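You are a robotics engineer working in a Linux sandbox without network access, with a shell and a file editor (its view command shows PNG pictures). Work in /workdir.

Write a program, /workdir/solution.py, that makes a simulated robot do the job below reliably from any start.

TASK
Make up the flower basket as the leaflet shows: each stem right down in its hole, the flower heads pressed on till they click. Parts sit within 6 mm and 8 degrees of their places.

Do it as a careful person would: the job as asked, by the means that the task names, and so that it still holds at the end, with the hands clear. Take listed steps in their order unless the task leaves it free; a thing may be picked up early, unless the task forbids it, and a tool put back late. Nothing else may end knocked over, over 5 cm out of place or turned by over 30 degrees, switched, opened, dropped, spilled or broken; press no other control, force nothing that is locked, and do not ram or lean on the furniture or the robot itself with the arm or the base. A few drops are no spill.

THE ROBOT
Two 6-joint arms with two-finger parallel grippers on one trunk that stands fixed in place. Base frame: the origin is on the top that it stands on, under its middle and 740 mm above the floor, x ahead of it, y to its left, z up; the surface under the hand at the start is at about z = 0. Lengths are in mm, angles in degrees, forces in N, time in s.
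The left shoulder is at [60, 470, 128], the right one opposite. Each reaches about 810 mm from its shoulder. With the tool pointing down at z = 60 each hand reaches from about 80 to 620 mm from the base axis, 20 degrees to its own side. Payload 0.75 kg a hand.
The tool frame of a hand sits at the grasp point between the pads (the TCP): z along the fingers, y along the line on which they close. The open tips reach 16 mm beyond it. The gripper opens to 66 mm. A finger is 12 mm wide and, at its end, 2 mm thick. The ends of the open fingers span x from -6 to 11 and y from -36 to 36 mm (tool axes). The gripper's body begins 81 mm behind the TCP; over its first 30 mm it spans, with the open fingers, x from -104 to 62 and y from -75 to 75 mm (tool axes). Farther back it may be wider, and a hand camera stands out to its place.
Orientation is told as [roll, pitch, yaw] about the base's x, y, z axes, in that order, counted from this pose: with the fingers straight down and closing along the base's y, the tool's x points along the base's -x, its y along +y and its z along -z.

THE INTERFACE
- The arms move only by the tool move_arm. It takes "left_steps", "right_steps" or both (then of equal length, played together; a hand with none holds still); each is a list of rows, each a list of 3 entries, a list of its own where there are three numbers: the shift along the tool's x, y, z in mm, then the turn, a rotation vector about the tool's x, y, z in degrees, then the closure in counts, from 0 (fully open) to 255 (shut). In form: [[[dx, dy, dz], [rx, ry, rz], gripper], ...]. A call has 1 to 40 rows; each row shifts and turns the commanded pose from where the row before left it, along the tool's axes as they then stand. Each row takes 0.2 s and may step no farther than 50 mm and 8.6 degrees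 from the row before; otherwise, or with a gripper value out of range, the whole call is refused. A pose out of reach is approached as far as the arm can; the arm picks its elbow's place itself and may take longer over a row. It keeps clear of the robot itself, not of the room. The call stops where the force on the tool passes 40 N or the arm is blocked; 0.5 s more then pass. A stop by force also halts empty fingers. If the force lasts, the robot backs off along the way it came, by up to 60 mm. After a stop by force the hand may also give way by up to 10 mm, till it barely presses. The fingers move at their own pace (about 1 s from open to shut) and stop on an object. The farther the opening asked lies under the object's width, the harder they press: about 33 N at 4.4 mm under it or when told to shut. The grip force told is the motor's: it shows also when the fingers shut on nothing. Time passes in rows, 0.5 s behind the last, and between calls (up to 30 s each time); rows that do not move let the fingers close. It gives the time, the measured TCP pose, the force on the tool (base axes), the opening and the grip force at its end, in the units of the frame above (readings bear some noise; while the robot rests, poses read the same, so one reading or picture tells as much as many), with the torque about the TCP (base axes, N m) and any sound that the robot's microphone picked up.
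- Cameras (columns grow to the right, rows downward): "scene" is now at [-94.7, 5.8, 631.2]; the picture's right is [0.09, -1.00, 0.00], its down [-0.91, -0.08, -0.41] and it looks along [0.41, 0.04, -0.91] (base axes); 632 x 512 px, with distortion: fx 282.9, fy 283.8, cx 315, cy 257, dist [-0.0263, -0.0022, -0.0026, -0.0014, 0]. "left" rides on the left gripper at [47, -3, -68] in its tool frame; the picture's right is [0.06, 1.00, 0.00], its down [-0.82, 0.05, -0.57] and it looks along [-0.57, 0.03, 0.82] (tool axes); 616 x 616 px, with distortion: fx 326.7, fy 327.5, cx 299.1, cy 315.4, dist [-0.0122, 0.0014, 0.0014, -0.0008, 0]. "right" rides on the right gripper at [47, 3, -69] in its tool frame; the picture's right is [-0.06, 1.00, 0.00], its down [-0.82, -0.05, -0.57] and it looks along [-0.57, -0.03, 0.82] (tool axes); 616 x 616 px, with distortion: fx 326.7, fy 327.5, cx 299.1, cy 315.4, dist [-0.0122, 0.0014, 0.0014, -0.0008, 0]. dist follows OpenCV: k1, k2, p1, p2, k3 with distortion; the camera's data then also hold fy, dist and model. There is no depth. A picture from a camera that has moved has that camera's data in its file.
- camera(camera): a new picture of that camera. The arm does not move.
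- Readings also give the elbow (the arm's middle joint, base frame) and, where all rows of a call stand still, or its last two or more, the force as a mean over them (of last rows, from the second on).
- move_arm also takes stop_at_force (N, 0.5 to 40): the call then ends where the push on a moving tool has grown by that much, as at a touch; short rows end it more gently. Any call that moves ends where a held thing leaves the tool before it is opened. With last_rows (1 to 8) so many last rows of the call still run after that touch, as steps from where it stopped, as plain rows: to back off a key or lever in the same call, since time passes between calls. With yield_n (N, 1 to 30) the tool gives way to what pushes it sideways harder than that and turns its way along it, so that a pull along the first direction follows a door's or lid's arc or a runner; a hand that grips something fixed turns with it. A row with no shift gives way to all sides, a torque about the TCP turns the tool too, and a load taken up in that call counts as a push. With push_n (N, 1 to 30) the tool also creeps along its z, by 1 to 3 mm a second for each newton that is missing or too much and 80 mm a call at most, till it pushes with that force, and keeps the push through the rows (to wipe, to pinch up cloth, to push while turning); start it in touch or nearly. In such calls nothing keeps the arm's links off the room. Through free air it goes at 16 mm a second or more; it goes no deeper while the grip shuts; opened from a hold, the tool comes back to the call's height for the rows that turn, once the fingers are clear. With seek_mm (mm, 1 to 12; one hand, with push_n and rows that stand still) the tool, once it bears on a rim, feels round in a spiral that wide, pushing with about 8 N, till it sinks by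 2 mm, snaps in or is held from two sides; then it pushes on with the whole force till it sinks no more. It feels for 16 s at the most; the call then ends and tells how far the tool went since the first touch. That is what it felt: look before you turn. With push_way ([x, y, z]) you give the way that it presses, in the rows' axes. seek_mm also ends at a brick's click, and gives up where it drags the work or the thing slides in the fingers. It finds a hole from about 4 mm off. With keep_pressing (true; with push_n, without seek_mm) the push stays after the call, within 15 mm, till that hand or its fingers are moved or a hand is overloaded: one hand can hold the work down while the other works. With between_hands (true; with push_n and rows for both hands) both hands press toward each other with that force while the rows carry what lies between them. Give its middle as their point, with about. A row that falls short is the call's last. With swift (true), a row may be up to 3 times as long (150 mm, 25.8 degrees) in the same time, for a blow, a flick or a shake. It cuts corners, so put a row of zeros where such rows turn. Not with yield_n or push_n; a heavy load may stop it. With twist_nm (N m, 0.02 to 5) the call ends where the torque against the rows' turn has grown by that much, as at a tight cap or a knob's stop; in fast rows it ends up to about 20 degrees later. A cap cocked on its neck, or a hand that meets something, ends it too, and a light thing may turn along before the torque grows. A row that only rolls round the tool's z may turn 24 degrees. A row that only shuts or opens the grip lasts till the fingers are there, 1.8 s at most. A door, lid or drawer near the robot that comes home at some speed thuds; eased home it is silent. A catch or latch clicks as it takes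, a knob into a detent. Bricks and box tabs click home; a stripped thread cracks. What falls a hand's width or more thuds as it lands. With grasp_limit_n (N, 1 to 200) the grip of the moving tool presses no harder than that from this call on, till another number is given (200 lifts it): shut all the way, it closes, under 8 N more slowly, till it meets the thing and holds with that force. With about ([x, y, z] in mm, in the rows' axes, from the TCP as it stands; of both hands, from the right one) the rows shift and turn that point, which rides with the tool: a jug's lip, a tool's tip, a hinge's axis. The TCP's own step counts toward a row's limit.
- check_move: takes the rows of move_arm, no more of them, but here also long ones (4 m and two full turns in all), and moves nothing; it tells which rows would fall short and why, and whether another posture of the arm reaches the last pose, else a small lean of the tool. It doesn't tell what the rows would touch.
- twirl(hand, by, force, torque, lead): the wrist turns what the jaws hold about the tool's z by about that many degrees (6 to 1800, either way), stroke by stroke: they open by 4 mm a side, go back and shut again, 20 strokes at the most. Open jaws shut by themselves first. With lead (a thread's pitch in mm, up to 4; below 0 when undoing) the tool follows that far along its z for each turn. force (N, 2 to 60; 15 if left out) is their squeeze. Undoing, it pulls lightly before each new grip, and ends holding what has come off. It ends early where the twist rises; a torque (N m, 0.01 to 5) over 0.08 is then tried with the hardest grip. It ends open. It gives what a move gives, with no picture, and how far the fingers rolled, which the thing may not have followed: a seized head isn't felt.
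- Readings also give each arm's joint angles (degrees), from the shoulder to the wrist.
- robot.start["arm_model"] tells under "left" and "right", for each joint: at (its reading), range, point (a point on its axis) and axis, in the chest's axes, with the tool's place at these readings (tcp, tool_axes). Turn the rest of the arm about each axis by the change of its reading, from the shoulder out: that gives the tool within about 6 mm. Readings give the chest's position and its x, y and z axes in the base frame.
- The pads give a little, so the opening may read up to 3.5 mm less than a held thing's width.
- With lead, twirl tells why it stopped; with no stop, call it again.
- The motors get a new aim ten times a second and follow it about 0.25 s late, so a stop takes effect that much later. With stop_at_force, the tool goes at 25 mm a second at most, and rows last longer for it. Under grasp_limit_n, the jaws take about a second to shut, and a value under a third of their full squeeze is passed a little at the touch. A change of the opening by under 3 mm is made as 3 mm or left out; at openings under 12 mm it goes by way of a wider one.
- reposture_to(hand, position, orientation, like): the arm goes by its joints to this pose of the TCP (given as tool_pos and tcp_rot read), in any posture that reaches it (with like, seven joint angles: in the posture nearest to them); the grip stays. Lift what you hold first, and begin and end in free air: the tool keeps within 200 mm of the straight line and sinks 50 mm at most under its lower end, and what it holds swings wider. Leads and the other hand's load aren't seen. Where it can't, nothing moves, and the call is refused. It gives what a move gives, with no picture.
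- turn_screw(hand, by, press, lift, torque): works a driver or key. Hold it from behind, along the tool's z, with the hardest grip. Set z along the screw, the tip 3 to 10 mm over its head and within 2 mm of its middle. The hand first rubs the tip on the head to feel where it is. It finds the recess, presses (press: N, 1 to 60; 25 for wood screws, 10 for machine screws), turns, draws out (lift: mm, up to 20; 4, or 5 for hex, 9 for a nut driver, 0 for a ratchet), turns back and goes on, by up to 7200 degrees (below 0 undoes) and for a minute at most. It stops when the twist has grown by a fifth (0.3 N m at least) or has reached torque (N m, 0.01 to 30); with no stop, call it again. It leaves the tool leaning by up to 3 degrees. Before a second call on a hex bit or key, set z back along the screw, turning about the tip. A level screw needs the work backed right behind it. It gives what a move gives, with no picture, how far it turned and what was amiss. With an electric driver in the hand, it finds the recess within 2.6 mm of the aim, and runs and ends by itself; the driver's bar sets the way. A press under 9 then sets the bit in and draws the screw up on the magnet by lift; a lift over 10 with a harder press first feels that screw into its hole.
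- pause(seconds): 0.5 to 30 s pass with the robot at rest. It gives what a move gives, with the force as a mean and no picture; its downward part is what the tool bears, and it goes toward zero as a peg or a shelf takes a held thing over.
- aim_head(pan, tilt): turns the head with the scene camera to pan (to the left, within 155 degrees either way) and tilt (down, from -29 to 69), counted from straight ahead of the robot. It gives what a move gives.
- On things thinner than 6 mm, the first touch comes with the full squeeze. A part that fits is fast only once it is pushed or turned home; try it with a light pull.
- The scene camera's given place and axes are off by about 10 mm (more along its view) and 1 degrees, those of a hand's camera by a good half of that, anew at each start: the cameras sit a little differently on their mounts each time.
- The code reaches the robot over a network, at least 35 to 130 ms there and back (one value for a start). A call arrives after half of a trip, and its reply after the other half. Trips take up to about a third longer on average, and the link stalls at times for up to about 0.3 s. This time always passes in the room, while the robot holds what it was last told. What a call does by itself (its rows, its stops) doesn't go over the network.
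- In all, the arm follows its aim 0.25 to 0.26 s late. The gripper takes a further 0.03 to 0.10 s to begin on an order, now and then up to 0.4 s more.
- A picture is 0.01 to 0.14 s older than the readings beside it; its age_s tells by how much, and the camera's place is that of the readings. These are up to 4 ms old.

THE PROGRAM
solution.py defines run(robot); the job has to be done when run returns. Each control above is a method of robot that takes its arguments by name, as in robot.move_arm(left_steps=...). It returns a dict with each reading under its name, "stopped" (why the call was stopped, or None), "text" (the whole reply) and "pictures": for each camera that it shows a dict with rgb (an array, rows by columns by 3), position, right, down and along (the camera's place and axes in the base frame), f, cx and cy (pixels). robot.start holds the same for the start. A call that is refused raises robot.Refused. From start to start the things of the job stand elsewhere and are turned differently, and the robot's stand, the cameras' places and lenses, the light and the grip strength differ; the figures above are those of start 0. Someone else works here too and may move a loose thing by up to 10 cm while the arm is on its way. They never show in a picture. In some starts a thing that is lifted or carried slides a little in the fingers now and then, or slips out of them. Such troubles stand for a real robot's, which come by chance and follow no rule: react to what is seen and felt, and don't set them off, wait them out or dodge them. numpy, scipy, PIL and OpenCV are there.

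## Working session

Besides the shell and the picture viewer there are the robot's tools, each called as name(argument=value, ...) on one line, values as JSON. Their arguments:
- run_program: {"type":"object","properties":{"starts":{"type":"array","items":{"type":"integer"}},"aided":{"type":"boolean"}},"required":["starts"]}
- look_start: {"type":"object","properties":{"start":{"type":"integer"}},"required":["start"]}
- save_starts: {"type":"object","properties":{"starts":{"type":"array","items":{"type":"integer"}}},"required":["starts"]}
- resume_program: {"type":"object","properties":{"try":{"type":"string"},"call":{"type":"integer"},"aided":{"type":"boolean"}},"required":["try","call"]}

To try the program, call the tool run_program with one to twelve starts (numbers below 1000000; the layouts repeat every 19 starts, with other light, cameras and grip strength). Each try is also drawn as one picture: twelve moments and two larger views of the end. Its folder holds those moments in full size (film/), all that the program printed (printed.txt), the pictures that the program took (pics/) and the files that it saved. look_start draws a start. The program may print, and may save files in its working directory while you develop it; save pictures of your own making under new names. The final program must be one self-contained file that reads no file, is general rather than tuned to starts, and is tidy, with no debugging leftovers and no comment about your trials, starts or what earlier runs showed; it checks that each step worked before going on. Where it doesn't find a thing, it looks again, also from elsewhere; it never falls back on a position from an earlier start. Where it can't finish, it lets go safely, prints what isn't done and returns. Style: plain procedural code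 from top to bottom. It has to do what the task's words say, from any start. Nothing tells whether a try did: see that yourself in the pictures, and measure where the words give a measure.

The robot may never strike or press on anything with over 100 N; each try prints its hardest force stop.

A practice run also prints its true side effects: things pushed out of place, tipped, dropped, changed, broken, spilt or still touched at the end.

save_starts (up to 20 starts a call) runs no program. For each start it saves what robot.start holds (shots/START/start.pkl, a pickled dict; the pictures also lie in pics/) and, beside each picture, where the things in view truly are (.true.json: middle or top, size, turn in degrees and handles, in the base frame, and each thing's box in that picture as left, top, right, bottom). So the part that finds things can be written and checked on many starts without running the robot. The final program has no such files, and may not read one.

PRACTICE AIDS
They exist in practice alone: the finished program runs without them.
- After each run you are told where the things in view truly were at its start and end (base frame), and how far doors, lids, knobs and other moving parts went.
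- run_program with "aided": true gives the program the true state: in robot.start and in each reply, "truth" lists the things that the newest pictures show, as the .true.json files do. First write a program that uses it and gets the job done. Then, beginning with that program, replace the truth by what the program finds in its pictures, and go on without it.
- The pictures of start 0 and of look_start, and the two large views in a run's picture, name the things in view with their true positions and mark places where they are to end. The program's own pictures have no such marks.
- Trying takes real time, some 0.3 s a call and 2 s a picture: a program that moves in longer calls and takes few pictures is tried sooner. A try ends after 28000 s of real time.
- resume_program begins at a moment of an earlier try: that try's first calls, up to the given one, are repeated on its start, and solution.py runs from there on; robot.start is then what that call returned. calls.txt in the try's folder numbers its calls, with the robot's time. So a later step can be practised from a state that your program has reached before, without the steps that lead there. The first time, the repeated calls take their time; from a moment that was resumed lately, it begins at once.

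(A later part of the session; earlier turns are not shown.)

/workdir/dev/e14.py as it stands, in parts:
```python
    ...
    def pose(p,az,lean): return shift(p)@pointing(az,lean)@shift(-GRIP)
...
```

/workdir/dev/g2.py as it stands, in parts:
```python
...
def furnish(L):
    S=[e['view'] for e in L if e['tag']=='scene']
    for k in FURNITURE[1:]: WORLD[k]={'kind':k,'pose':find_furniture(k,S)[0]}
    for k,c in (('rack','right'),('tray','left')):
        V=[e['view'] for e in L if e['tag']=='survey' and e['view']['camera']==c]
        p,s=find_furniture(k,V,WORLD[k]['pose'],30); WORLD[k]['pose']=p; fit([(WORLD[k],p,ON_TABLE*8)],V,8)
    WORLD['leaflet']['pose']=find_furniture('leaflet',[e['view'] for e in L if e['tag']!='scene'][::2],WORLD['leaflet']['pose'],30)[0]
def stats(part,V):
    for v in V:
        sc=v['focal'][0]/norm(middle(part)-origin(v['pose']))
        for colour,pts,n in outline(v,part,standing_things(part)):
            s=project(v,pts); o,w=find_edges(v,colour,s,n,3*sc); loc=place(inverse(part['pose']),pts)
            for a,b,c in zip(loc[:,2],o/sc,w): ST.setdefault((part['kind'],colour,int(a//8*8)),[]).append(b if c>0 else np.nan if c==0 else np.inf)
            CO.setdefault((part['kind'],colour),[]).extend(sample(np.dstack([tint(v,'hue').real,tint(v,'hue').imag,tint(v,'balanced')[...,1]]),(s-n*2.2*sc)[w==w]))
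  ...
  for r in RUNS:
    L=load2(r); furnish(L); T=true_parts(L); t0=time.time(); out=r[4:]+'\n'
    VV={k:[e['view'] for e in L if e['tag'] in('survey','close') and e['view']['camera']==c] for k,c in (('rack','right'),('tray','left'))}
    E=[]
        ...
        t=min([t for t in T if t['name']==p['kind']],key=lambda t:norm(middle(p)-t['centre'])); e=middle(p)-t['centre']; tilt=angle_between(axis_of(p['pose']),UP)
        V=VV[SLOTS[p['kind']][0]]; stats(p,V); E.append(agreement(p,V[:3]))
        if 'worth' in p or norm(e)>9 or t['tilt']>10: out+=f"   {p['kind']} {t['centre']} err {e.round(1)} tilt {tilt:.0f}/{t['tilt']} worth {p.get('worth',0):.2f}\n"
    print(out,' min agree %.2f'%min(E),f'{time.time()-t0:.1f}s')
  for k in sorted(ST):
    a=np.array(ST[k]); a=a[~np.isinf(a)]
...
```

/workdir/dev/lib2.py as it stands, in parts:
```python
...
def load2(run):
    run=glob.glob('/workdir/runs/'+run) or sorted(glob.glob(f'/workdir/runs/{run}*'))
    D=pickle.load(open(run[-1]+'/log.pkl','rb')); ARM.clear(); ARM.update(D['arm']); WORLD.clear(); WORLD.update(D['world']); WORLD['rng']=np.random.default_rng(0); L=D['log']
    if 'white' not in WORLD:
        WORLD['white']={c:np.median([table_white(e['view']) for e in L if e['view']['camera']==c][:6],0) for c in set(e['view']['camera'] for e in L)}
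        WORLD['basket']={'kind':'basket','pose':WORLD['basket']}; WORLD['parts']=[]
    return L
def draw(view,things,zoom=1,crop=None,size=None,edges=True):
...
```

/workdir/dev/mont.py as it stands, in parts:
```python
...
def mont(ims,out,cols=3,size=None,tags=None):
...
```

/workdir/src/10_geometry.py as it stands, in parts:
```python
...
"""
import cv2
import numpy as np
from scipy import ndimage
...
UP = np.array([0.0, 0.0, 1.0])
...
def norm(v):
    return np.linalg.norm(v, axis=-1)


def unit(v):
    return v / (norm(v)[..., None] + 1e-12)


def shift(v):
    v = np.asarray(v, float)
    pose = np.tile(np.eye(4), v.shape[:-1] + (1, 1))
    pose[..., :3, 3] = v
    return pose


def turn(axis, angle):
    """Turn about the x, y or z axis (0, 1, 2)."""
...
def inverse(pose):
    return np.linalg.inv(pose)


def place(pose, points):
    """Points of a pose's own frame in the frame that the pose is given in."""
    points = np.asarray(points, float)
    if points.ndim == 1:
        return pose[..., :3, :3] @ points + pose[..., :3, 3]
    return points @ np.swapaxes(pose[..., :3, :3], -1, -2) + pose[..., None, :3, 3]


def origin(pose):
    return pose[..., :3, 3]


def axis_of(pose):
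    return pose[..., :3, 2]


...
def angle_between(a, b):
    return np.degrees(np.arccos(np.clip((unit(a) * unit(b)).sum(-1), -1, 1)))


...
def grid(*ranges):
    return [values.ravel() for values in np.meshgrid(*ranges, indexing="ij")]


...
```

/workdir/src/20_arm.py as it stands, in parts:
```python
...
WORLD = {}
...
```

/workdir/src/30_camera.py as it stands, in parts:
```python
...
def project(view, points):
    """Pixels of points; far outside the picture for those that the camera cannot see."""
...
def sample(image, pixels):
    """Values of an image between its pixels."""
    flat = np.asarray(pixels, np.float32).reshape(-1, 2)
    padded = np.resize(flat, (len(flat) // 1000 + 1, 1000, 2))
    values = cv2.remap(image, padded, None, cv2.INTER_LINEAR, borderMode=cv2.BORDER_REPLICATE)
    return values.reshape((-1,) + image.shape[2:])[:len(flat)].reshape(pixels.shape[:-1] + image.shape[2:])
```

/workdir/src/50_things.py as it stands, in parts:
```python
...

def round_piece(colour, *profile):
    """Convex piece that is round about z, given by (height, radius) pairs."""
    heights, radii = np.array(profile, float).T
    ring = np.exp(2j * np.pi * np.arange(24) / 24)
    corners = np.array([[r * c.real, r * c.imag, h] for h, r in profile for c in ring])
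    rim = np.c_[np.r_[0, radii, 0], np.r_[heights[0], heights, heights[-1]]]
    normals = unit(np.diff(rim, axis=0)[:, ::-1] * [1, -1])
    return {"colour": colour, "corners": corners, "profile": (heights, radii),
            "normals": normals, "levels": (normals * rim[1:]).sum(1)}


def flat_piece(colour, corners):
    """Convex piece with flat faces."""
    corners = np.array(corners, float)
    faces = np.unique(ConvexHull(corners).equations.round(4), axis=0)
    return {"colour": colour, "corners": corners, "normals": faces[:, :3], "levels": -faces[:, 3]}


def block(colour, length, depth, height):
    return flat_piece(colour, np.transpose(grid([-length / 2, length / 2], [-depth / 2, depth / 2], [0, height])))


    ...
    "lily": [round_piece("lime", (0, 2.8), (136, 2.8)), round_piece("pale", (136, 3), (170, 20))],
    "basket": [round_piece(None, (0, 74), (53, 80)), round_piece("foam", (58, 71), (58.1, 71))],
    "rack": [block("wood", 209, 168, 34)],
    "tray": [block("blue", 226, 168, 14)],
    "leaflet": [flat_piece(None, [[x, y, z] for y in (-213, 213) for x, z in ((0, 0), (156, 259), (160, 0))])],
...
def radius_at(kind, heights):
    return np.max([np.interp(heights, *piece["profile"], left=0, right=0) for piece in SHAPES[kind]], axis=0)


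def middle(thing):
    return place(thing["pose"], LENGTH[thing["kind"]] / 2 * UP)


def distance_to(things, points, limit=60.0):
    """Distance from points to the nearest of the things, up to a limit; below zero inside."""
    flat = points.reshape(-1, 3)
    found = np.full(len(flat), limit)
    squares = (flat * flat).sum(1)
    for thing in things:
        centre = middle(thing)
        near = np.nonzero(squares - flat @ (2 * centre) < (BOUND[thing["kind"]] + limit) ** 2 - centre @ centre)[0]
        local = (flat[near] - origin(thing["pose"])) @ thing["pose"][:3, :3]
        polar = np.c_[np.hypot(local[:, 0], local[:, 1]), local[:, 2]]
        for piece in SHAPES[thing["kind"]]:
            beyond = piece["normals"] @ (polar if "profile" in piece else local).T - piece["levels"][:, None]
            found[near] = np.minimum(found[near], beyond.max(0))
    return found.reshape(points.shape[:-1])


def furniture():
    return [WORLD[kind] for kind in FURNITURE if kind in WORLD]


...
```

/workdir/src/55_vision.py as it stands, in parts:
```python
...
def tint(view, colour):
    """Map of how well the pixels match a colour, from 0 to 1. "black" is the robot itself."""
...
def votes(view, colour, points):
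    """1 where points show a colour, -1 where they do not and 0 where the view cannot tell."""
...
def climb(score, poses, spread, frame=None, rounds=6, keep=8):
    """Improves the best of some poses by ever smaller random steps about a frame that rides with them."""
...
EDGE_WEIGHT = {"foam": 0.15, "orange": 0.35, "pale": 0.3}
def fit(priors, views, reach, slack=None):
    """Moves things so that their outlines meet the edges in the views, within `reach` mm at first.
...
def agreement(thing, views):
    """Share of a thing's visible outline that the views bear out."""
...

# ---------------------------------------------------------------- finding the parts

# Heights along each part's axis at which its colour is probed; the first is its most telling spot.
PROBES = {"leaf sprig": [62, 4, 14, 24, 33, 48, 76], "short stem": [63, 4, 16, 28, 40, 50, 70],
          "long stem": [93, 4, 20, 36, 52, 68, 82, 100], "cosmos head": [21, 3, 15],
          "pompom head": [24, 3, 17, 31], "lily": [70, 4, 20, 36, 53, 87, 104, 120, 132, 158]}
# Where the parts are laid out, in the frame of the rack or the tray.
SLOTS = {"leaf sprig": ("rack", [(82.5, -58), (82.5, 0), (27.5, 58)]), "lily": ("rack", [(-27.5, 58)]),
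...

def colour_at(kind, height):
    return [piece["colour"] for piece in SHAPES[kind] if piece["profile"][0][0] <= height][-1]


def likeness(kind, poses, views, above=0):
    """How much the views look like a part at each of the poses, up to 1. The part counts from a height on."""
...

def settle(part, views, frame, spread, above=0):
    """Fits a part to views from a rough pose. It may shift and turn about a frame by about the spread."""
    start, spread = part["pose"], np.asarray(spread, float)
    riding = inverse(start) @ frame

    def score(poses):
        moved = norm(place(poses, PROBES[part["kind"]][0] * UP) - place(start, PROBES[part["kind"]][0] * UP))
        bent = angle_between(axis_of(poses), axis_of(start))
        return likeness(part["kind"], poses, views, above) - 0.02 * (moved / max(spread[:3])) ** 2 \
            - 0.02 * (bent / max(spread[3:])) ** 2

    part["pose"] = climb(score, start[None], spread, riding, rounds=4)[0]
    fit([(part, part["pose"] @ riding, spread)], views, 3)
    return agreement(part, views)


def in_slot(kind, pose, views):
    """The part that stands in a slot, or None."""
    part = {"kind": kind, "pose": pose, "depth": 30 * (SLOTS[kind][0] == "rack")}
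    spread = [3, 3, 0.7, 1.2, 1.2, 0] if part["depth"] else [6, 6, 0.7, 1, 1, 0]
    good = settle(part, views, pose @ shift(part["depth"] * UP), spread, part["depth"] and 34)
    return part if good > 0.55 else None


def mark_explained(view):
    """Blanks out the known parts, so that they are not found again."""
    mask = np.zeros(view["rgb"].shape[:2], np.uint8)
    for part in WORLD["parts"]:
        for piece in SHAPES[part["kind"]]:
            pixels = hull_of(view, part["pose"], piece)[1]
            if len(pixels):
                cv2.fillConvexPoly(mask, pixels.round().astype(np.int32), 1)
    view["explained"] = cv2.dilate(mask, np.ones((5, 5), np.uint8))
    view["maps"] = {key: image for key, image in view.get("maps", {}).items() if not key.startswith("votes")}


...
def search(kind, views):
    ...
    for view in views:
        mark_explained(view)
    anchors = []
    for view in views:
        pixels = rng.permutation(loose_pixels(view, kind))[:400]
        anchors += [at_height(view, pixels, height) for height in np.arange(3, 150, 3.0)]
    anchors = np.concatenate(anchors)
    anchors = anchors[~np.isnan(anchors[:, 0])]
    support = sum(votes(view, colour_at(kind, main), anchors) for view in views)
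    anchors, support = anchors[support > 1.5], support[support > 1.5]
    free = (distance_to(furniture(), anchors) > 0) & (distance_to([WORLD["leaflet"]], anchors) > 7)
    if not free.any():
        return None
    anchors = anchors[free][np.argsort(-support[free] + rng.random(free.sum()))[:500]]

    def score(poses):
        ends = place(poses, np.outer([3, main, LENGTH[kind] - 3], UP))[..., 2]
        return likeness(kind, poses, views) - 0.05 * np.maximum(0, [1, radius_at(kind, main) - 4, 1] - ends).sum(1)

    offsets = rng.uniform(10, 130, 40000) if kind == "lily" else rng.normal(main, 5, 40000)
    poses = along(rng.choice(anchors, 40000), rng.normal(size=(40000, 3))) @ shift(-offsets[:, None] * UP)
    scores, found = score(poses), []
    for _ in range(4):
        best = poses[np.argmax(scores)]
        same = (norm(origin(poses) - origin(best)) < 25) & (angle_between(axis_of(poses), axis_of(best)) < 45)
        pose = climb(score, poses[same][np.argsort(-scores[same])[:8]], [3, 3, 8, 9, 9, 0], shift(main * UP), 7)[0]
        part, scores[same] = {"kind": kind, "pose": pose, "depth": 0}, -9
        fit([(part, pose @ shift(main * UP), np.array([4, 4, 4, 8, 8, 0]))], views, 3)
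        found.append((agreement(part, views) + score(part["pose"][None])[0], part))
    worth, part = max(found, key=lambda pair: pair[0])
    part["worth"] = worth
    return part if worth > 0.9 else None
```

View /tmp/m.png

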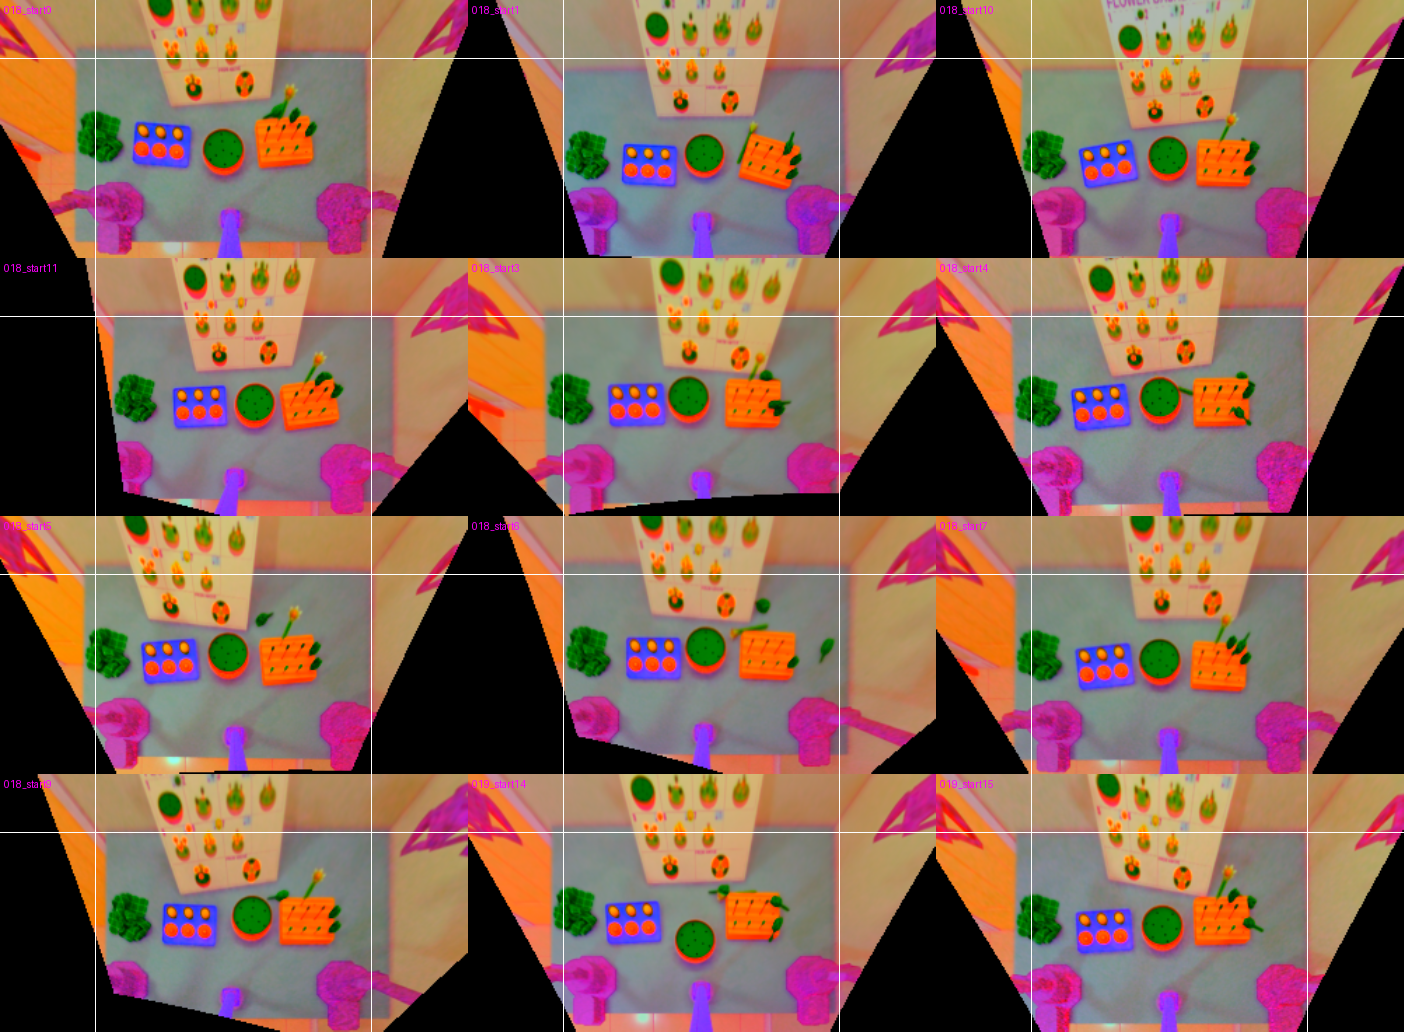

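```bash
cd /workdir
python - <<'E'
s=open('src/50_things.py').read()
s=s.replace('''def round_piece(colour, *profile):
    """Convex piece that is round about z, given by (height, radius) pairs."""''','''def round_piece(colour, *profile, bore=0, solid=True):
    """Piece that is round about z, given by the (height, radius) pairs of a convex profile."""''')
s=s.replace('''    rim = np.c_[np.r_[0, radii, 0], np.r_[heights[0], heights, heights[-1]]]
''','''    rim = np.c_[np.r_[bore, radii, bore, bore], np.r_[heights[0], heights, heights[-1], heights[0]]]
    rim = rim if bore else rim[:-1]
''').replace('''"profile": (heights, radii),
''','''"profile": (heights, radii), "solid": solid,
''').replace('def flat_piece(colour, corners):','def flat_piece(colour, corners, solid=True):').replace('''"corners": corners, "normals": faces''','''"corners": corners, "solid": solid, "normals": faces''')
s=s.replace('''def block(colour, length, depth, height):
    return flat_piece(colour, np.transpose(grid([-length / 2, length / 2], [-depth / 2, depth / 2], [0, height])))
''','''def block(colour, length, depth, height, x=0, y=0, solid=True):
    corners = grid([x - length / 2, x + length / 2], [y - depth / 2, y + depth / 2], [0, height])
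    return flat_piece(colour, np.transpose(corners), solid)
''')
s=s.replace('''    "basket": [round_piece(None, (0, 74), (53, 80)), round_piece("foam", (58, 71), (58.1, 71))],''','''    "basket": [round_piece("foam", (58, 71), (58.1, 71), solid=False), round_piece(None, (0, 76), (55, 80)),
               round_piece(None, (50, 80), (62, 80), bore=73)],''')
s=s.replace('''    "tray": [block("blue", 226, 168, 14)],''','''    "tray": [block("blue", 226, 168, 14, solid=False), block(None, 226, 168, 4), block(None, 5, 168, 14, x=-110),
             block(None, 5, 168, 14, x=110), block(None, 226, 5, 14, y=-81), block(None, 226, 5, 14, y=81)],''')
s=s.replace('''            beyond = piece["normals"] @ (polar if "profile" in piece else local).T - piece["levels"][:, None]
            found[near] = np.minimum(found[near], beyond.max(0))''','''            if piece["solid"]:
                beyond = piece["normals"] @ (polar if "profile" in piece else local).T - piece["levels"][:, None]
                found[near] = np.minimum(found[near], beyond.max(0))''')
s=s.replace('''        local = (flat[near]''','''        if not len(near):
            continue
        local = (flat[near]''')
s+='''

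def parts_of(kind):
    return [part for part in WORLD["parts"] if part["kind"] == kind]


def buried(part):
    """Length of the part's foot that sits in a hole."""
    heights = np.arange(0, 40.0)
    inside = distance_to(furniture(), place(part["pose"], np.outer(heights, UP))) < 0
    return heights[inside].max() + 1 if inside.sum() > 8 and axis_of(part["pose"])[2] > 0.9 else 0
'''
open('src/50_things.py','w').write(s)
s=open('src/55_vision.py').read()
a=s.index('def settle('); b=s.index('def mark_explained')
s=s[:a]+'''def settle(part, views, frame, spread):
    """Fits a part to views from a rough pose. It may shift and turn about a frame by about the spread.
    Returns how well the views agree with it."""
    kind, start, spread = part["kind"], part["pose"], np.asarray(spread, float)
    riding, above, main = inverse(start) @ frame, buried(part), PROBES[kind][0] * UP

    def score(poses):
        moved = norm(place(poses, main) - place(start, main)) / max(spread[:3])
        bent = angle_between(axis_of(poses), axis_of(start)) / max(spread[3:])
        return likeness(kind, poses, views, above) - 0.02 * (moved**2 + bent**2)

    part["pose"] = climb(score, start[None], spread, riding, rounds=4)[0]
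    fit([(part, part["pose"] @ riding, spread)], views, 3)
    return agreement(part, views)


def settle_at_rest(part, views, play=4.0):
    """Fits a part that stands in a hole or rests on something."""
    if buried(part):
        return settle(part, views, part["pose"] @ shift(buried(part) * UP), [play, play, 0.7, 1.2, 1.2, 0])
    frame = shift(place(part["pose"], PROBES[part["kind"]][0] * UP))
    return settle(part, views, frame, [1.3 * play, 1.3 * play, 0.8, 1.5, 1.5, 1.5 * play])


def standing_at(kind, pose, views):
    """The part that stands at about a pose, or None."""
    part = {"kind": kind, "pose": pose}
    if distance_to(WORLD["parts"], middle(part)) < 0:
        return None
    for view in views:
        mark_explained(view)
    good = settle_at_rest(part, views, 3) > 0.62 and likeness(kind, part["pose"][None], views, buried(part))[0] > 0.35
    return part if good else None


'''+s[b:]
s=s.replace('''{"kind": kind, "pose": pose, "depth": 0}, -9''','''{"kind": kind, "pose": pose}, -9''')
s=s.replace('''

# ---------------------------------------------------------------- finding the parts
''','''

def find_walls(view):
    """Where the table ends at the wall ahead and at the wall on the right."""
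    tint(view, "black")
    greenness = view["maps"]["hue"].real.clip(-0.08, 0.02).astype(np.float32)
    steps, walls = np.arange(500, 900, 4.0), []
    for way, across in (([1, 0, 0], np.outer(np.arange(-520, -330, 8), [0, 1, 0])),
                        ([0, -1, 0], np.outer(np.arange(250, 620, 8), [1, 0, 0]))):
        profile = np.median(sample(greenness, project(view, np.outer(steps, way)[:, None] + across)), axis=1)
        walls.append(steps[np.argmin(ndimage.gaussian_filter1d(profile, 3, order=1))])
    return walls[0], -walls[1]


# ---------------------------------------------------------------- finding the parts
''')
open('src/55_vision.py','w').write(s)
s=open('dev/g2.py').read()
s=s.replace("in_slot(kind","standing_at(kind").replace("if 'worth' in p or norm(e)>9 or t['tilt']>10:","if (t['tilt']>10)!=('worth' in p) or 9<norm(e)<60 and 'start11' not in r or abs(tilt-t['tilt'])>5 or p.get('worth',2)<1.2:").replace("out=r[4:]+'\\n'","out=r[4:]+str(find_walls([e['view'] for e in L if e['tag']=='scene'][0])).replace('np.float64','')")
s=s[:s.index("  for k in sorted(ST)")]
open('dev/g2.py','w').write(s)
E
python dev/g2.py
```

```text
Traceback (most recent call last):
  File "/workdir/dev/g2.py", line 24, in <module>
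    p=standing_at(kind,WORLD[where]['pose']@shift([x,y,4]),VV[where][:3])
  File "/workdir/src/55_vision.py", line 312, in standing_at
    good = settle_at_rest(part, views, 3) > 0.62 and likeness(kind, part["pose"][None], views, buried(part))[0] > 0.35
           ~~~~~~~~~~~~~~^^^^^^^^^^^^^^^^
  File "/workdir/src/55_vision.py", line 300, in settle_at_rest
    return settle(part, views, part["pose"] @ shift(buried(part) * UP), [play, play, 0.7, 1.2, 1.2, 0])
  File "/workdir/src/55_vision.py", line 292, in settle
    part["pose"] = climb(score, start[None], spread, riding, rounds=4)[0]
                   ~~~~~^^^^^^^^^^^^^^^^^^^^^^^^^^^^^^^^^^^^^^^^^^^^^^
  File "/workdir/src/55_vision.py", line 54, in climb
    poses = poses[np.argsort(-score(poses))[:keep]]
                              ~~~~~^^^^^^^
  File "/workdir/src/55_vision.py", line 290, in score
    return likeness(kind, poses, views, above) - 0.02 * (moved**2 + bent**2)
           ~~~~~~~~^^^^^^^^^^^^^^^^^^^^^^^^^^^
  File "/workdir/src/55_vision.py", line 275, in likeness
    ends = [(LENGTH[kind] + 6, LENGTH[kind])] + [(-5, 0)] * (above == 0)
                                                ~~~~~~~~~~^~~~~~~~~~~~~~
TypeError: can't multiply sequence by non-int of type 'numpy.bool'
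```

```bash
cd /workdir; sed -i 's/\[(-5, 0)\] \* (above == 0)/([] if above else [(-5, 0)])/' src/55_vision.py; python dev/g2.py
```

```text
start0((732.0), (-568.0)) MISSING short stem MISSING long stem MISSING long stem   leaf sprig [388.0, -241.0, 48.0] err [-6.9  0.8  3.2] tilt 16/0 worth 1.19
   leaf sprig [336.0, -301.0, 48.0] err [-3.6 -9.6 10.6] tilt 8/0 worth 1.02
   short stem [273.0, -252.0, 44.0] err [-5.8 -3.5 -1.6] tilt 1/0 worth 1.12
   long stem [320.0, -137.0, 59.0] err [241.6  92.3 -13. ] tilt 48/0 worth 1.04
   cosmos head [289.0, 359.0, 17.0] err [ 2.2  9.3 18.9] tilt 111/0 worth 1.22
   cosmos head [278.0, 219.0, 17.0] err [ 3.3 13.8 11.7] tilt 102/0 worth 1.25
   cosmos head [284.0, 289.0, 17.0] err [12.5  9.5 15.1] tilt 106/0 worth 1.18
  min agree 0.50 13.8s
start1((656.0), (-608.0)) MISSING leaf sprig MISSING leaf sprig MISSING long stem MISSING cosmos head   short stem [196.0, -297.0, 44.0] err [ 47.2 -62.4  12.6] tilt 162/0 worth 1.18
   short stem [196.0, -297.0, 44.0] err [ 57.9 -12.2  30.8] tilt 1/0 worth 1.05
   short stem [196.0, -297.0, 44.0] err [2.  3.7 7.3] tilt 13/0 worth 1.33
   long stem [282.0, -207.0, 59.0] err [239.4 111.4 -14.6] tilt 45/0 worth 1.26
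   cosmos head [225.0, 295.0, 17.0] err [18.8 12.5 14.9] tilt 115/0 worth 1.19
   cosmos head [221.0, 226.0, 17.0] err [16.3  1.1 15.8] tilt 127/0 worth 1.20
  min agree 0.53 12.0s
start10((656.0), (-576.0)) MISSING leaf sprig MISSING lily MISSING long stem MISSING cosmos head   leaf sprig [257.0, -303.0, 48.0] err [4.9 0.7 8.4] tilt 6/0 worth 1.06
   short stem [203.0, -137.0, 44.0] err [ 3.9  2.4 12.1] tilt 30/0 worth 1.23
   short stem [202.0, -192.0, 44.0] err [119.1  -0.5  58.9] tilt 8/0 worth 1.06
   short stem [203.0, -137.0, 44.0] err [61.1  3.3 27.3] tilt 18/0 worth 1.09
   long stem [261.0, -138.0, 59.0] err [233.9  23.4  -3.9] tilt 61/0 worth 1.13
   long stem [261.0, -138.0, 59.0] err [198.1  -2.2  -2.1] tilt 149/0 worth 1.03
   cosmos head [239.0, 190.0, 17.0] err [13.2  1.3  0.5] tilt 49/0 worth 1.21
   cosmos head [226.0, 259.0, 17.0] err [18.4  2.7 13. ] tilt 90/0 worth 0.95
  min agree 0.49 13.0s
start11((704.0), (-680.0)) MISSING leaf sprig MISSING long stem MISSING long stem   leaf sprig [385.0, -325.0, 48.0] err [11.7  5.5  9. ] tilt 7/0 worth 1.05
   long stem [311.0, -225.0, 59.0] err [200.4  76.9 -10.6] tilt 151/0 worth 0.91
   cosmos head [281.0, 156.0, 17.0] err [ 5.8 -4.  19.7] tilt 150/0 worth 1.31
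   cosmos head [285.0, 86.0, 17.0] err [-4.2 16.9  2.8] tilt 93/0 worth 1.29
   cosmos head [277.0, 226.0, 17.0] err [ 0.6 22.2 11.3] tilt 99/0 worth 1.23
  min agree 0.51 9.0s
start3((724.0), (-572.0)) MISSING long stem MISSING long stem MISSING long stem   leaf sprig [263.0, -296.0, 48.0] err [-1.9 -4.6  8.7] tilt 4/0 worth 1.04
   cosmos head [291.0, 265.0, 17.0] err [-0.6 12.7  9.9] tilt 102/0 worth 1.24
   cosmos head [293.0, 195.0, 17.0] err [ -1.4 -13.9  17.7] tilt 145/0 worth 1.31
   cosmos head [290.0, 335.0, 17.0] err [-2.  11.6 21.4] tilt 118/0 worth 1.26
  min agree 0.50 12.0s
start4((740.0), (-580.0)) MISSING leaf sprig MISSING long stem MISSING long stem   long stem [325.0, -132.0, 59.0] err [ 46.9 663.5 -27.1] tilt 111/0 worth 1.07
   cosmos head [280.0, 347.0, 17.0] err [-9.3 16.  13.9] tilt 108/0 worth 1.24
   cosmos head [293.0, 207.0, 17.0] err [-2.  -9.3 17. ] tilt 150/0 worth 1.31
   cosmos head [286.0, 277.0, 17.0] err [-6.4 16.3  9.3] tilt 104/0 worth 1.20
  min agree 0.48 14.0s
start5((720.0), (-584.0)) MISSING leaf sprig MISSING leaf sprig MISSING long stem MISSING long stem   long stem [318.0, -134.0, 59.0] err [ 63.6 665.5 -25.4] tilt 109/0 worth 1.03
   cosmos head [293.0, 205.0, 17.0] err [-0.5 -9.5 12.3] tilt 148/0 worth 1.21
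   cosmos head [279.0, 345.0, 17.0] err [ 2.1 15.7 16.4] tilt 120/0 worth 1.24
   cosmos head [286.0, 275.0, 17.0] err [16.9 -2.4 11.8] tilt 103/0 worth 1.17
  min agree 0.50 11.1s
start6((744.0), (-632.0)) MISSING long stem MISSING long stem   leaf sprig [271.0, -343.0, 48.0] err [-4.8 -2.4  2.7] tilt 14/0 worth 0.98
   leaf sprig [355.0, -517.0, 10.0] err [-4.8 13.7 20.3] tilt 85/80 worth 1.00
   long stem [335.0, -180.0, 59.0] err [ 45.8 669.2 -31.6] tilt 109/0 worth 1.02
   cosmos head [289.0, 145.0, 17.0] err [-0.8 -1.1 18.8] tilt 163/0 worth 1.26
   cosmos head [289.0, 215.0, 17.0] err [-14.6 -15.    1.2] tilt 82/0 worth 1.19
   cosmos head [289.0, 285.0, 17.0] err [-18.   -6.    0.7] tilt 65/0 worth 1.17
  min agree 0.50 16.5s
start7((724.0), (-580.0)) MISSING long stem   leaf sprig [358.0, -233.0, 48.0] err [ 0.7  4.6 13.2] tilt 163/0 worth 0.97
   leaf sprig [298.0, -285.0, 48.0] err [-1.9  1.3 10.1] tilt 9/0 worth 1.11
   long stem [306.0, -120.0, 59.0] err [236.4 142.7 -18.8] tilt 62/0 worth 1.19
   long stem [306.0, -120.0, 59.0] err [239.5 184.  -18.4] tilt 57/0 worth 1.04
   cosmos head [279.0, 195.0, 17.0] err [  8.1 -19.1   7.5] tilt 102/0 worth 1.24
   cosmos head [271.0, 264.0, 17.0] err [ 2.4 16.3 10.1] tilt 103/0 worth 1.21
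   cosmos head [262.0, 334.0, 17.0] err [ -2.5 -18.1  16.7] tilt 115/0 worth 1.15
  min agree 0.48 8.8s
start9((716.0), (-668.0)) MISSING leaf sprig MISSING leaf sprig   long stem [325.0, -232.0, 59.0] err [217.3 178.3 -16.1] tilt 49/0 worth 1.24
   long stem [325.0, -232.0, 59.0] err [183.1 112.   -8. ] tilt 141/0 worth 0.93
   long stem [325.0, -232.0, 59.0] err [ 2.2  4.7 -0.2] tilt 7/0 worth 1.04
   cosmos head [279.0, 113.0, 17.0] err [11.7 -6.3 16.1] tilt 140/0 worth 1.28
   cosmos head [282.0, 183.0, 17.0] err [ 0.9 -6.4 22.9] tilt 156/0 worth 1.41
   cosmos head [285.0, 253.0, 17.0] err [10.2  2.7 28.1] tilt 140/0 worth 1.28
  min agree 0.48 10.4s
start14((728.0), (-568.0)) MISSING long stem MISSING long stem   long stem [325.0, -132.0, 59.0] err [181.5 258.8 -30.8] tilt 62/0 worth 1.19
   cosmos head [273.0, 220.0, 17.0] err [ 2.  12.5 11.7] tilt 102/0 worth 1.28
   cosmos head [264.0, 360.0, 17.0] err [-1.7  9.1 21.9] tilt 111/0 worth 1.24
   cosmos head [269.0, 290.0, 17.0] err [-4.2  2.6 23.9] tilt 146/0 worth 1.33
  min agree 0.53 18.3s
start15((700.0), (-584.0)) MISSING long stem MISSING long stem MISSING long stem   leaf sprig [396.0, -239.0, 48.0] err [-4.   1.9 27.5] tilt 165/0 worth 0.96
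   cosmos head [270.0, 197.0, 17.0] err [ -1.2 -17.8   8. ] tilt 103/0 worth 1.22
   cosmos head [266.0, 267.0, 17.0] err [-23.9  -4.3  14. ] tilt 112/0 worth 1.18
   cosmos head [261.0, 336.0, 17.0] err [ 8.9 -3.6 16. ] tilt 114/0 worth 1.13
  min agree 0.48 12.6s
start16((692.0), (-676.0)) MISSING long stem MISSING long stem   leaf sprig [200.0, -390.0, 50.0] err [ 9.2 -3.3 16.6] tilt 149/94 worth 1.16
   short stem [202.0, -230.0, 44.0] err [-3.8 -0.6  1.3] tilt 7/0 worth 1.24
   short stem [208.0, -340.0, 44.0] err [54.1  1.  29.2] tilt 0/0 worth 1.07
   short stem [205.0, -285.0, 44.0] err [-1.2 -1.9  9.1] tilt 11/0 worth 1.24
   long stem [263.0, -282.0, 59.0] err [-2.3 -2.2 -0.2] tilt 0/0 worth 0.96
   cosmos head [234.0, 240.0, 17.0] err [20.3  1.4 11.9] tilt 117/0 worth 1.17
   cosmos head [229.0, 170.0, 17.0] err [23.5  0.2 13.3] tilt 99/0 worth 1.04
   cosmos head [225.0, 100.0, 17.0] err [15.6 -6.3 18. ] tilt 139/0 worth 0.99
  min agree 0.55 14.8s
start17((744.0), (-596.0)) MISSING long stem MISSING long stem MISSING long stem   leaf sprig [325.0, -297.0, 48.0] err [ 1.8 -5.3 10.4] tilt 9/0 worth 0.95
   leaf sprig [195.0, -300.0, 10.0] err [ 1.6 -5.2 -1.4] tilt 84/80 worth 1.16
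   cosmos head [269.0, 187.0, 17.0] err [ 8.8 -7.5 19.4] tilt 156/0 worth 1.40
   cosmos head [261.0, 256.0, 17.0] err [ 7.8 15.6 18.4] tilt 107/0 worth 1.22
   cosmos head [253.0, 326.0, 17.0] err [-13.4  -8.9   6.8] tilt 103/0 worth 1.22
  min agree 0.53 10.4s
```

```bash
cd /workdir; python - <<'E'
s=open('src/55_vision.py').read()
a=s.index("# Heights along each part's axis at which"); b=s.index("# Where the parts are laid out")
s=s[:a]+'''# Height along each part's axis and colour of its most telling spot.
MAIN_SPOT = {"leaf sprig": (62, "leaf"), "short stem": (63, "lime"), "long stem": (93, "pine"),
             "cosmos head": (18, "orange"), "pompom head": (24, "yellow"), "lily": (70, "lime")}
'''+s[b:]
a=s.index("def colour_at("); b=s.index("def settle(")
s=s[:a]+'''def silhouette_probes(kind, slant, count=14):
    """Points just inside and outside each colour of a part that is seen from the x side, at a slant to its axis.
    Returns the points and their weights for each colour."""
    onto = turn(1, slant)[:3, :3]
    pieces = sorted(SHAPES[kind], key=lambda piece: piece["corners"].mean(0) @ onto[:, 2])
    labels = np.zeros((120, 440), np.uint8)
    for label, piece in enumerate(pieces, 1):
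        flat = (piece["corners"] @ onto[:, :2] * 2 + [380, 60]).round().astype(np.int32)
        cv2.fillConvexPoly(labels, cv2.convexHull(flat), label)
    outside, nearest = ndimage.distance_transform_edt(labels == 0, return_indices=True)
    owner, probes = labels[tuple(nearest)], {}
    spans = np.array([[0, 0]] + [piece["profile"][0][[0, -1]] for piece in pieces])
    for colour in dict.fromkeys(piece["colour"] for piece in SHAPES[kind]):
        mine = np.isin(owner, [label for label, piece in enumerate(pieces, 1) if piece["colour"] == colour])
        inside = ndimage.distance_transform_edt(mine & (labels > 0))
        bands = [np.argwhere(band.T) for band in ((inside > 3) & (inside < 8), mine & (outside > 4) & (outside < 9))]
        pixels = np.concatenate([band[np.linspace(0, len(band) - 1, count).astype(int)] if len(band)
                                 else np.zeros((count, 2), int) for band in bands])
        flat = (pixels - [380, 60]) / 2
        heights = np.clip(flat[:, 0] / (onto[2, 0] - 1e-6), *spans[owner[pixels[:, 1], pixels[:, 0]]].T)
        weights = np.repeat([len(bands[0]), -0.5 * len(bands[1])], count) * EDGE_WEIGHT.get(colour, 1.0)
        probes[colour] = np.c_[flat, heights * onto[2, 2]] @ onto.T, weights
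    return probes


@lru_cache(maxsize=None)
def probe_table(kind):
    """The probes of a part for slants in steps of 6 degrees."""
    rows = [silhouette_probes(kind, slant) for slant in range(0, 181, 6)]
    return {colour: [np.array([row[colour][i] for row in rows]) for i in (0, 1)] for colour in rows[0]}


def likeness(kind, poses, views, above=0):
    """How much the views look like a part at each of the poses, up to 1. The part counts from a height on."""
    total, axis = 0, axis_of(poses)
    for view in views:
        back = origin(view["pose"]) - place(poses, MAIN_SPOT[kind][0] * UP)
        side = unit(np.cross(axis, back))
        axes, slant = np.stack([np.cross(side, axis), side, axis], 1), (angle_between(axis, back) / 6 + 0.5).astype(int)
        found = worth = 0
        for colour, (points, weights) in probe_table(kind).items():
            weights = (weights * (points[..., 2] > (above or -99)))[slant]
            found = found + (votes(view, colour, points[slant] @ axes + origin(poses)[:, None]) * weights).sum(1)
            worth = worth + abs(weights).sum(1)
        total = total + found / worth
    return total / len(views)


'''+s[b:]
s=s.replace('PROBES[kind][0]','MAIN_SPOT[kind][0]').replace('PROBES[part["kind"]][0]','MAIN_SPOT[part["kind"]][0]').replace('colour_at(kind, MAIN_SPOT[kind][0])','MAIN_SPOT[kind][1]').replace('colour_at(kind, main)','MAIN_SPOT[kind][1]').replace('40000','20000')
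s=s.replace('''        return likeness(kind, poses, views) - 0.05 * np.maximum(0, [1, radius_at(kind, main) - 4, 1] - ends).sum(1)''','''        room = np.minimum(ends[..., 2], distance_to([WORLD["leaflet"]], ends) - 3)
        return likeness(kind, poses, views) - 0.05 * np.maximum(0, [1, radius_at(kind, main) / 2, 1] - room).sum(1)''').replace('LENGTH[kind] - 3], UP))[..., 2]','LENGTH[kind] - 3], UP))')
s=s.replace('''    good = settle_at_rest(part, views, 3) > 0.62 and likeness(kind, part["pose"][None], views, buried(part))[0] > 0.35
    return part if good else None''','''    part["slot"] = settle_at_rest(part, views, 3), likeness(kind, part["pose"][None], views, buried(part))[0]
    return part if sum(part["slot"]) > 1.0 else None''')
open('src/55_vision.py','w').write(s)
s=open('src/10_geometry.py').read()
s=s.replace('import cv2\n','from functools import lru_cache\n\nimport cv2\n')
open('src/10_geometry.py','w').write(s)
s=open('dev/g2.py').read()
s=s.replace("""worth {p.get('worth',0):.2f}\\n\"""","""worth {p.get('worth',0):.2f} {np.round(p.get('slot',0),2)}\\n\"\n        if 'slot' in p: SL.setdefault(p['kind'],[]).append(p['slot'])""").replace("ims=[];","ims=[]; SL={};").replace("stats(p,V); ","")
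s+="  for k in SL: print(k,len(SL[k]),np.percentile(SL[k],[0,10,50],axis=0).T.round(2).tolist())\n"
open('dev/g2.py','w').write(s)
E
python dev/g2.py
```

```text
start0((732.0), (-568.0)) MISSING long stem MISSING long stem MISSING long stem   leaf sprig [453.0, -177.0, 10.0] err [  1.3 -36.7  21.6] tilt 140/80 worth 1.11 0
   short stem [267.0, -198.0, 44.0] err [-7.7 -0.5 -2.4] tilt 9/0 worth 1.03 0
  min agree 0.51 5.5s
start1((656.0), (-608.0)) MISSING long stem MISSING cosmos head   lily [341.0, -193.0, 12.0] err [ 4.9  2.5 -2.7] tilt 83/84 worth 1.10 0
   short stem [196.0, -297.0, 44.0] err [ 57.9 -12.2  31.2] tilt 1/0 worth 1.05 0
   short stem [211.0, -244.0, 44.0] err [2.3 3.6 8.8] tilt 16/0 worth 1.18 0
   long stem [282.0, -207.0, 59.0] err [210.5  62.2  39.9] tilt 133/0 worth 0.93 0
  min agree 0.46 4.7s
start10((656.0), (-576.0)) MISSING long stem   short stem [201.0, -247.0, 44.0] err [62.5  1.2 31.2] tilt 6/0 worth 1.05 0
   short stem [203.0, -137.0, 44.0] err [62.1 -0.8 30.8] tilt 20/0 worth 1.05 0
   long stem [261.0, -138.0, 59.0] err [244.3  21.9 -20.4] tilt 38/0 worth 0.91 0
   long stem [261.0, -138.0, 59.0] err [196.3  -7.8   8.8] tilt 149/0 worth 0.94 0
  min agree 0.55 4.7s
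start11((704.0), (-680.0)) MISSING long stem MISSING long stem MISSING long stem   leaf sprig [431.0, -404.0, 10.0] err [11.2  7.2 -1.9] tilt 86/80 worth 1.51 0
  min agree 0.80 3.6s
start3((724.0), (-572.0)) MISSING long stem MISSING long stem MISSING long stem  min agree 0.82 6.2s
start4((740.0), (-580.0)) MISSING long stem MISSING long stem   leaf sprig [248.0, -291.0, 50.0] err [-4.3  1.6 -1.9] tilt 97/94 worth 1.15 0
   long stem [325.0, -132.0, 59.0] err [ 47.5 646.  -20.9] tilt 110/0 worth 0.99 0
  min agree 0.53 7.5s
start5((720.0), (-584.0)) MISSING long stem MISSING long stem MISSING long stem  min agree 0.82 4.1s
start6((744.0), (-632.0)) MISSING long stem MISSING long stem   leaf sprig [355.0, -517.0, 10.0] err [-2.1  0.7  3.2] tilt 92/80 worth 1.01 0
   long stem [335.0, -180.0, 59.0] err [ 47.2 654.7 -26.2] tilt 109/0 worth 1.03 0
  min agree 0.57 8.5s
start7((724.0), (-580.0)) MISSING long stem   long stem [306.0, -120.0, 59.0] err [216.   89.3  18.3] tilt 129/0 worth 1.03 0
   long stem [306.0, -120.0, 59.0] err [216.1 126.5  18. ] tilt 119/0 worth 1.14 0
  min agree 0.52 3.7s
start9((716.0), (-668.0)) MISSING long stem   long stem [325.0, -232.0, 59.0] err [173.7 107.5   7.3] tilt 146/0 worth 0.91 0
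   long stem [325.0, -232.0, 59.0] err [ 3.   5.3 -1. ] tilt 8/0 worth 1.08 0
  min agree 0.54 4.2s
start14((728.0), (-568.0)) MISSING long stem MISSING long stem MISSING long stem  min agree 0.82 11.0s
start15((700.0), (-584.0)) MISSING long stem MISSING long stem MISSING long stem  min agree 0.83 6.1s
start16((692.0), (-676.0)) MISSING long stem   leaf sprig [200.0, -390.0, 50.0] err [11.1 -3.5 21. ] tilt 155/94 worth 1.14 0
   long stem [263.0, -282.0, 59.0] err [-2.1 -2.1 -0.6] tilt 1/0 worth 1.01 0
   long stem [260.0, -227.0, 59.0] err [-0.6  4.7 -0.4] tilt 9/0 worth 1.06 0
  min agree 0.60 6.3s
start17((744.0), (-596.0)) MISSING long stem MISSING long stem MISSING long stem   leaf sprig [195.0, -300.0, 10.0] err [ 5.2 -7.3  5.9] tilt 70/80 worth 1.06 0
  min agree 0.80 5.2s
leaf sprig 19 [[0.84, 0.91, 0.93], [0.18, 0.47, 0.59]]
lily 10 [[0.8, 0.81, 0.83], [0.29, 0.41, 0.57]]
short stem 37 [[0.6, 0.82, 0.88], [0.25, 0.32, 0.53]]
cosmos head 41 [[0.87, 0.92, 0.95], [0.32, 0.65, 0.94]]
pompom head 42 [[0.88, 0.9, 0.92], [0.87, 0.93, 0.97]]
long stem 1 [[0.74, 0.74, 0.74], [0.34, 0.34, 0.34]]
```

```bash
cd /workdir; cat > dev/g5.py <<'E'
exec(open('dev/g2.py').read().split("if __name__")[0])
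ims=[];ims2=[]
for r,idx in (('018_start3',(0,1)),('018_start1',(1,)),('019_start16',(1,))):
    L=load2(r); furnish(L); V=[e['view'] for e in L if e['tag']=='survey' and e['view']['camera']=='right']
    for i in idx:
        v=V[i]; c=middle(WORLD['rack'])+[0,0,40]; p={'kind':'long stem','pose':WORLD['rack']['pose']@shift([-27.5,0,4])}
        ims.append(draw(v,[p],3,(c,110),450))
        w=dict(v); w['rgb']=(255*np.dstack([tint(v,'lime'),tint(v,'pine'),tint(v,'leaf')+.3*tint(v,'black')]).clip(0,1)).astype(np.uint8); ims2.append(draw(w,[],3,(c,110),450))
        px=project(v,place(p['pose'],np.outer(np.arange(35,105,10),UP))); print(sample(np.dstack([tint(v,'hue').real,tint(v,'hue').imag,tint(v,'balanced')[...,1]]),px).round(2).tolist())
mont(ims+ims2,'/tmp/m.png',4)
E
python dev/g5.py
```

```text
[[-0.15000000596046448, 0.47999998927116394, 0.4699999988079071], [-0.12999999523162842, 0.46000000834465027, 0.47999998927116394], [-0.11999999731779099, 0.4300000071525574, 0.5299999713897705], [-0.05000000074505806, 0.41999998688697815, 0.5400000214576721], [0.1599999964237213, 0.33000001311302185, 0.550000011920929], [0.2199999988079071, 0.28999999165534973, 0.5600000023841858], [0.3400000035762787, 0.5299999713897705, 0.41999998688697815]]
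[[-0.1599999964237213, 0.6600000262260437, 0.2800000011920929], [-0.03999999910593033, 0.75, 0.3199999928474426], [-0.009999999776482582, 0.7900000214576721, 0.3400000035762787], [0.019999999552965164, 0.9300000071525574, 0.28999999165534973], [0.029999999329447746, 0.75, 0.33000001311302185], [0.25, 0.8799999952316284, 0.3700000047683716], [0.2800000011920929, 0.3700000047683716, 0.5600000023841858]]
[[-0.05000000074505806, 0.5899999737739563, 0.28999999165534973], [0.009999999776482582, 0.6200000047683716, 0.3100000023841858], [0.07999999821186066, 0.6899999976158142, 0.33000001311302185], [0.1599999964237213, 0.6399999856948853, 0.36000001430511475], [0.03999999910593033, 0.23999999463558197, 0.33000001311302185], [-0.05000000074505806, 0.019999999552965164, 0.30000001192092896], [-0.05999999865889549, 0.009999999776482582, 0.30000001192092896]]
[[-0.009999999776482582, 0.5600000023841858, 0.3100000023841858], [0.03999999910593033, 0.6100000143051147, 0.33000001311302185], [0.10999999940395355, 0.6600000262260437, 0.33000001311302185], [0.15000000596046448, 0.6600000262260437, 0.3400000035762787], [0.14000000059604645, 0.6200000047683716, 0.4000000059604645], [0.23999999463558197, 0.699999988079071, 0.3799999952316284], [0.3400000035762787, 0.41999998688697815, 0.44999998807907104]]
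```

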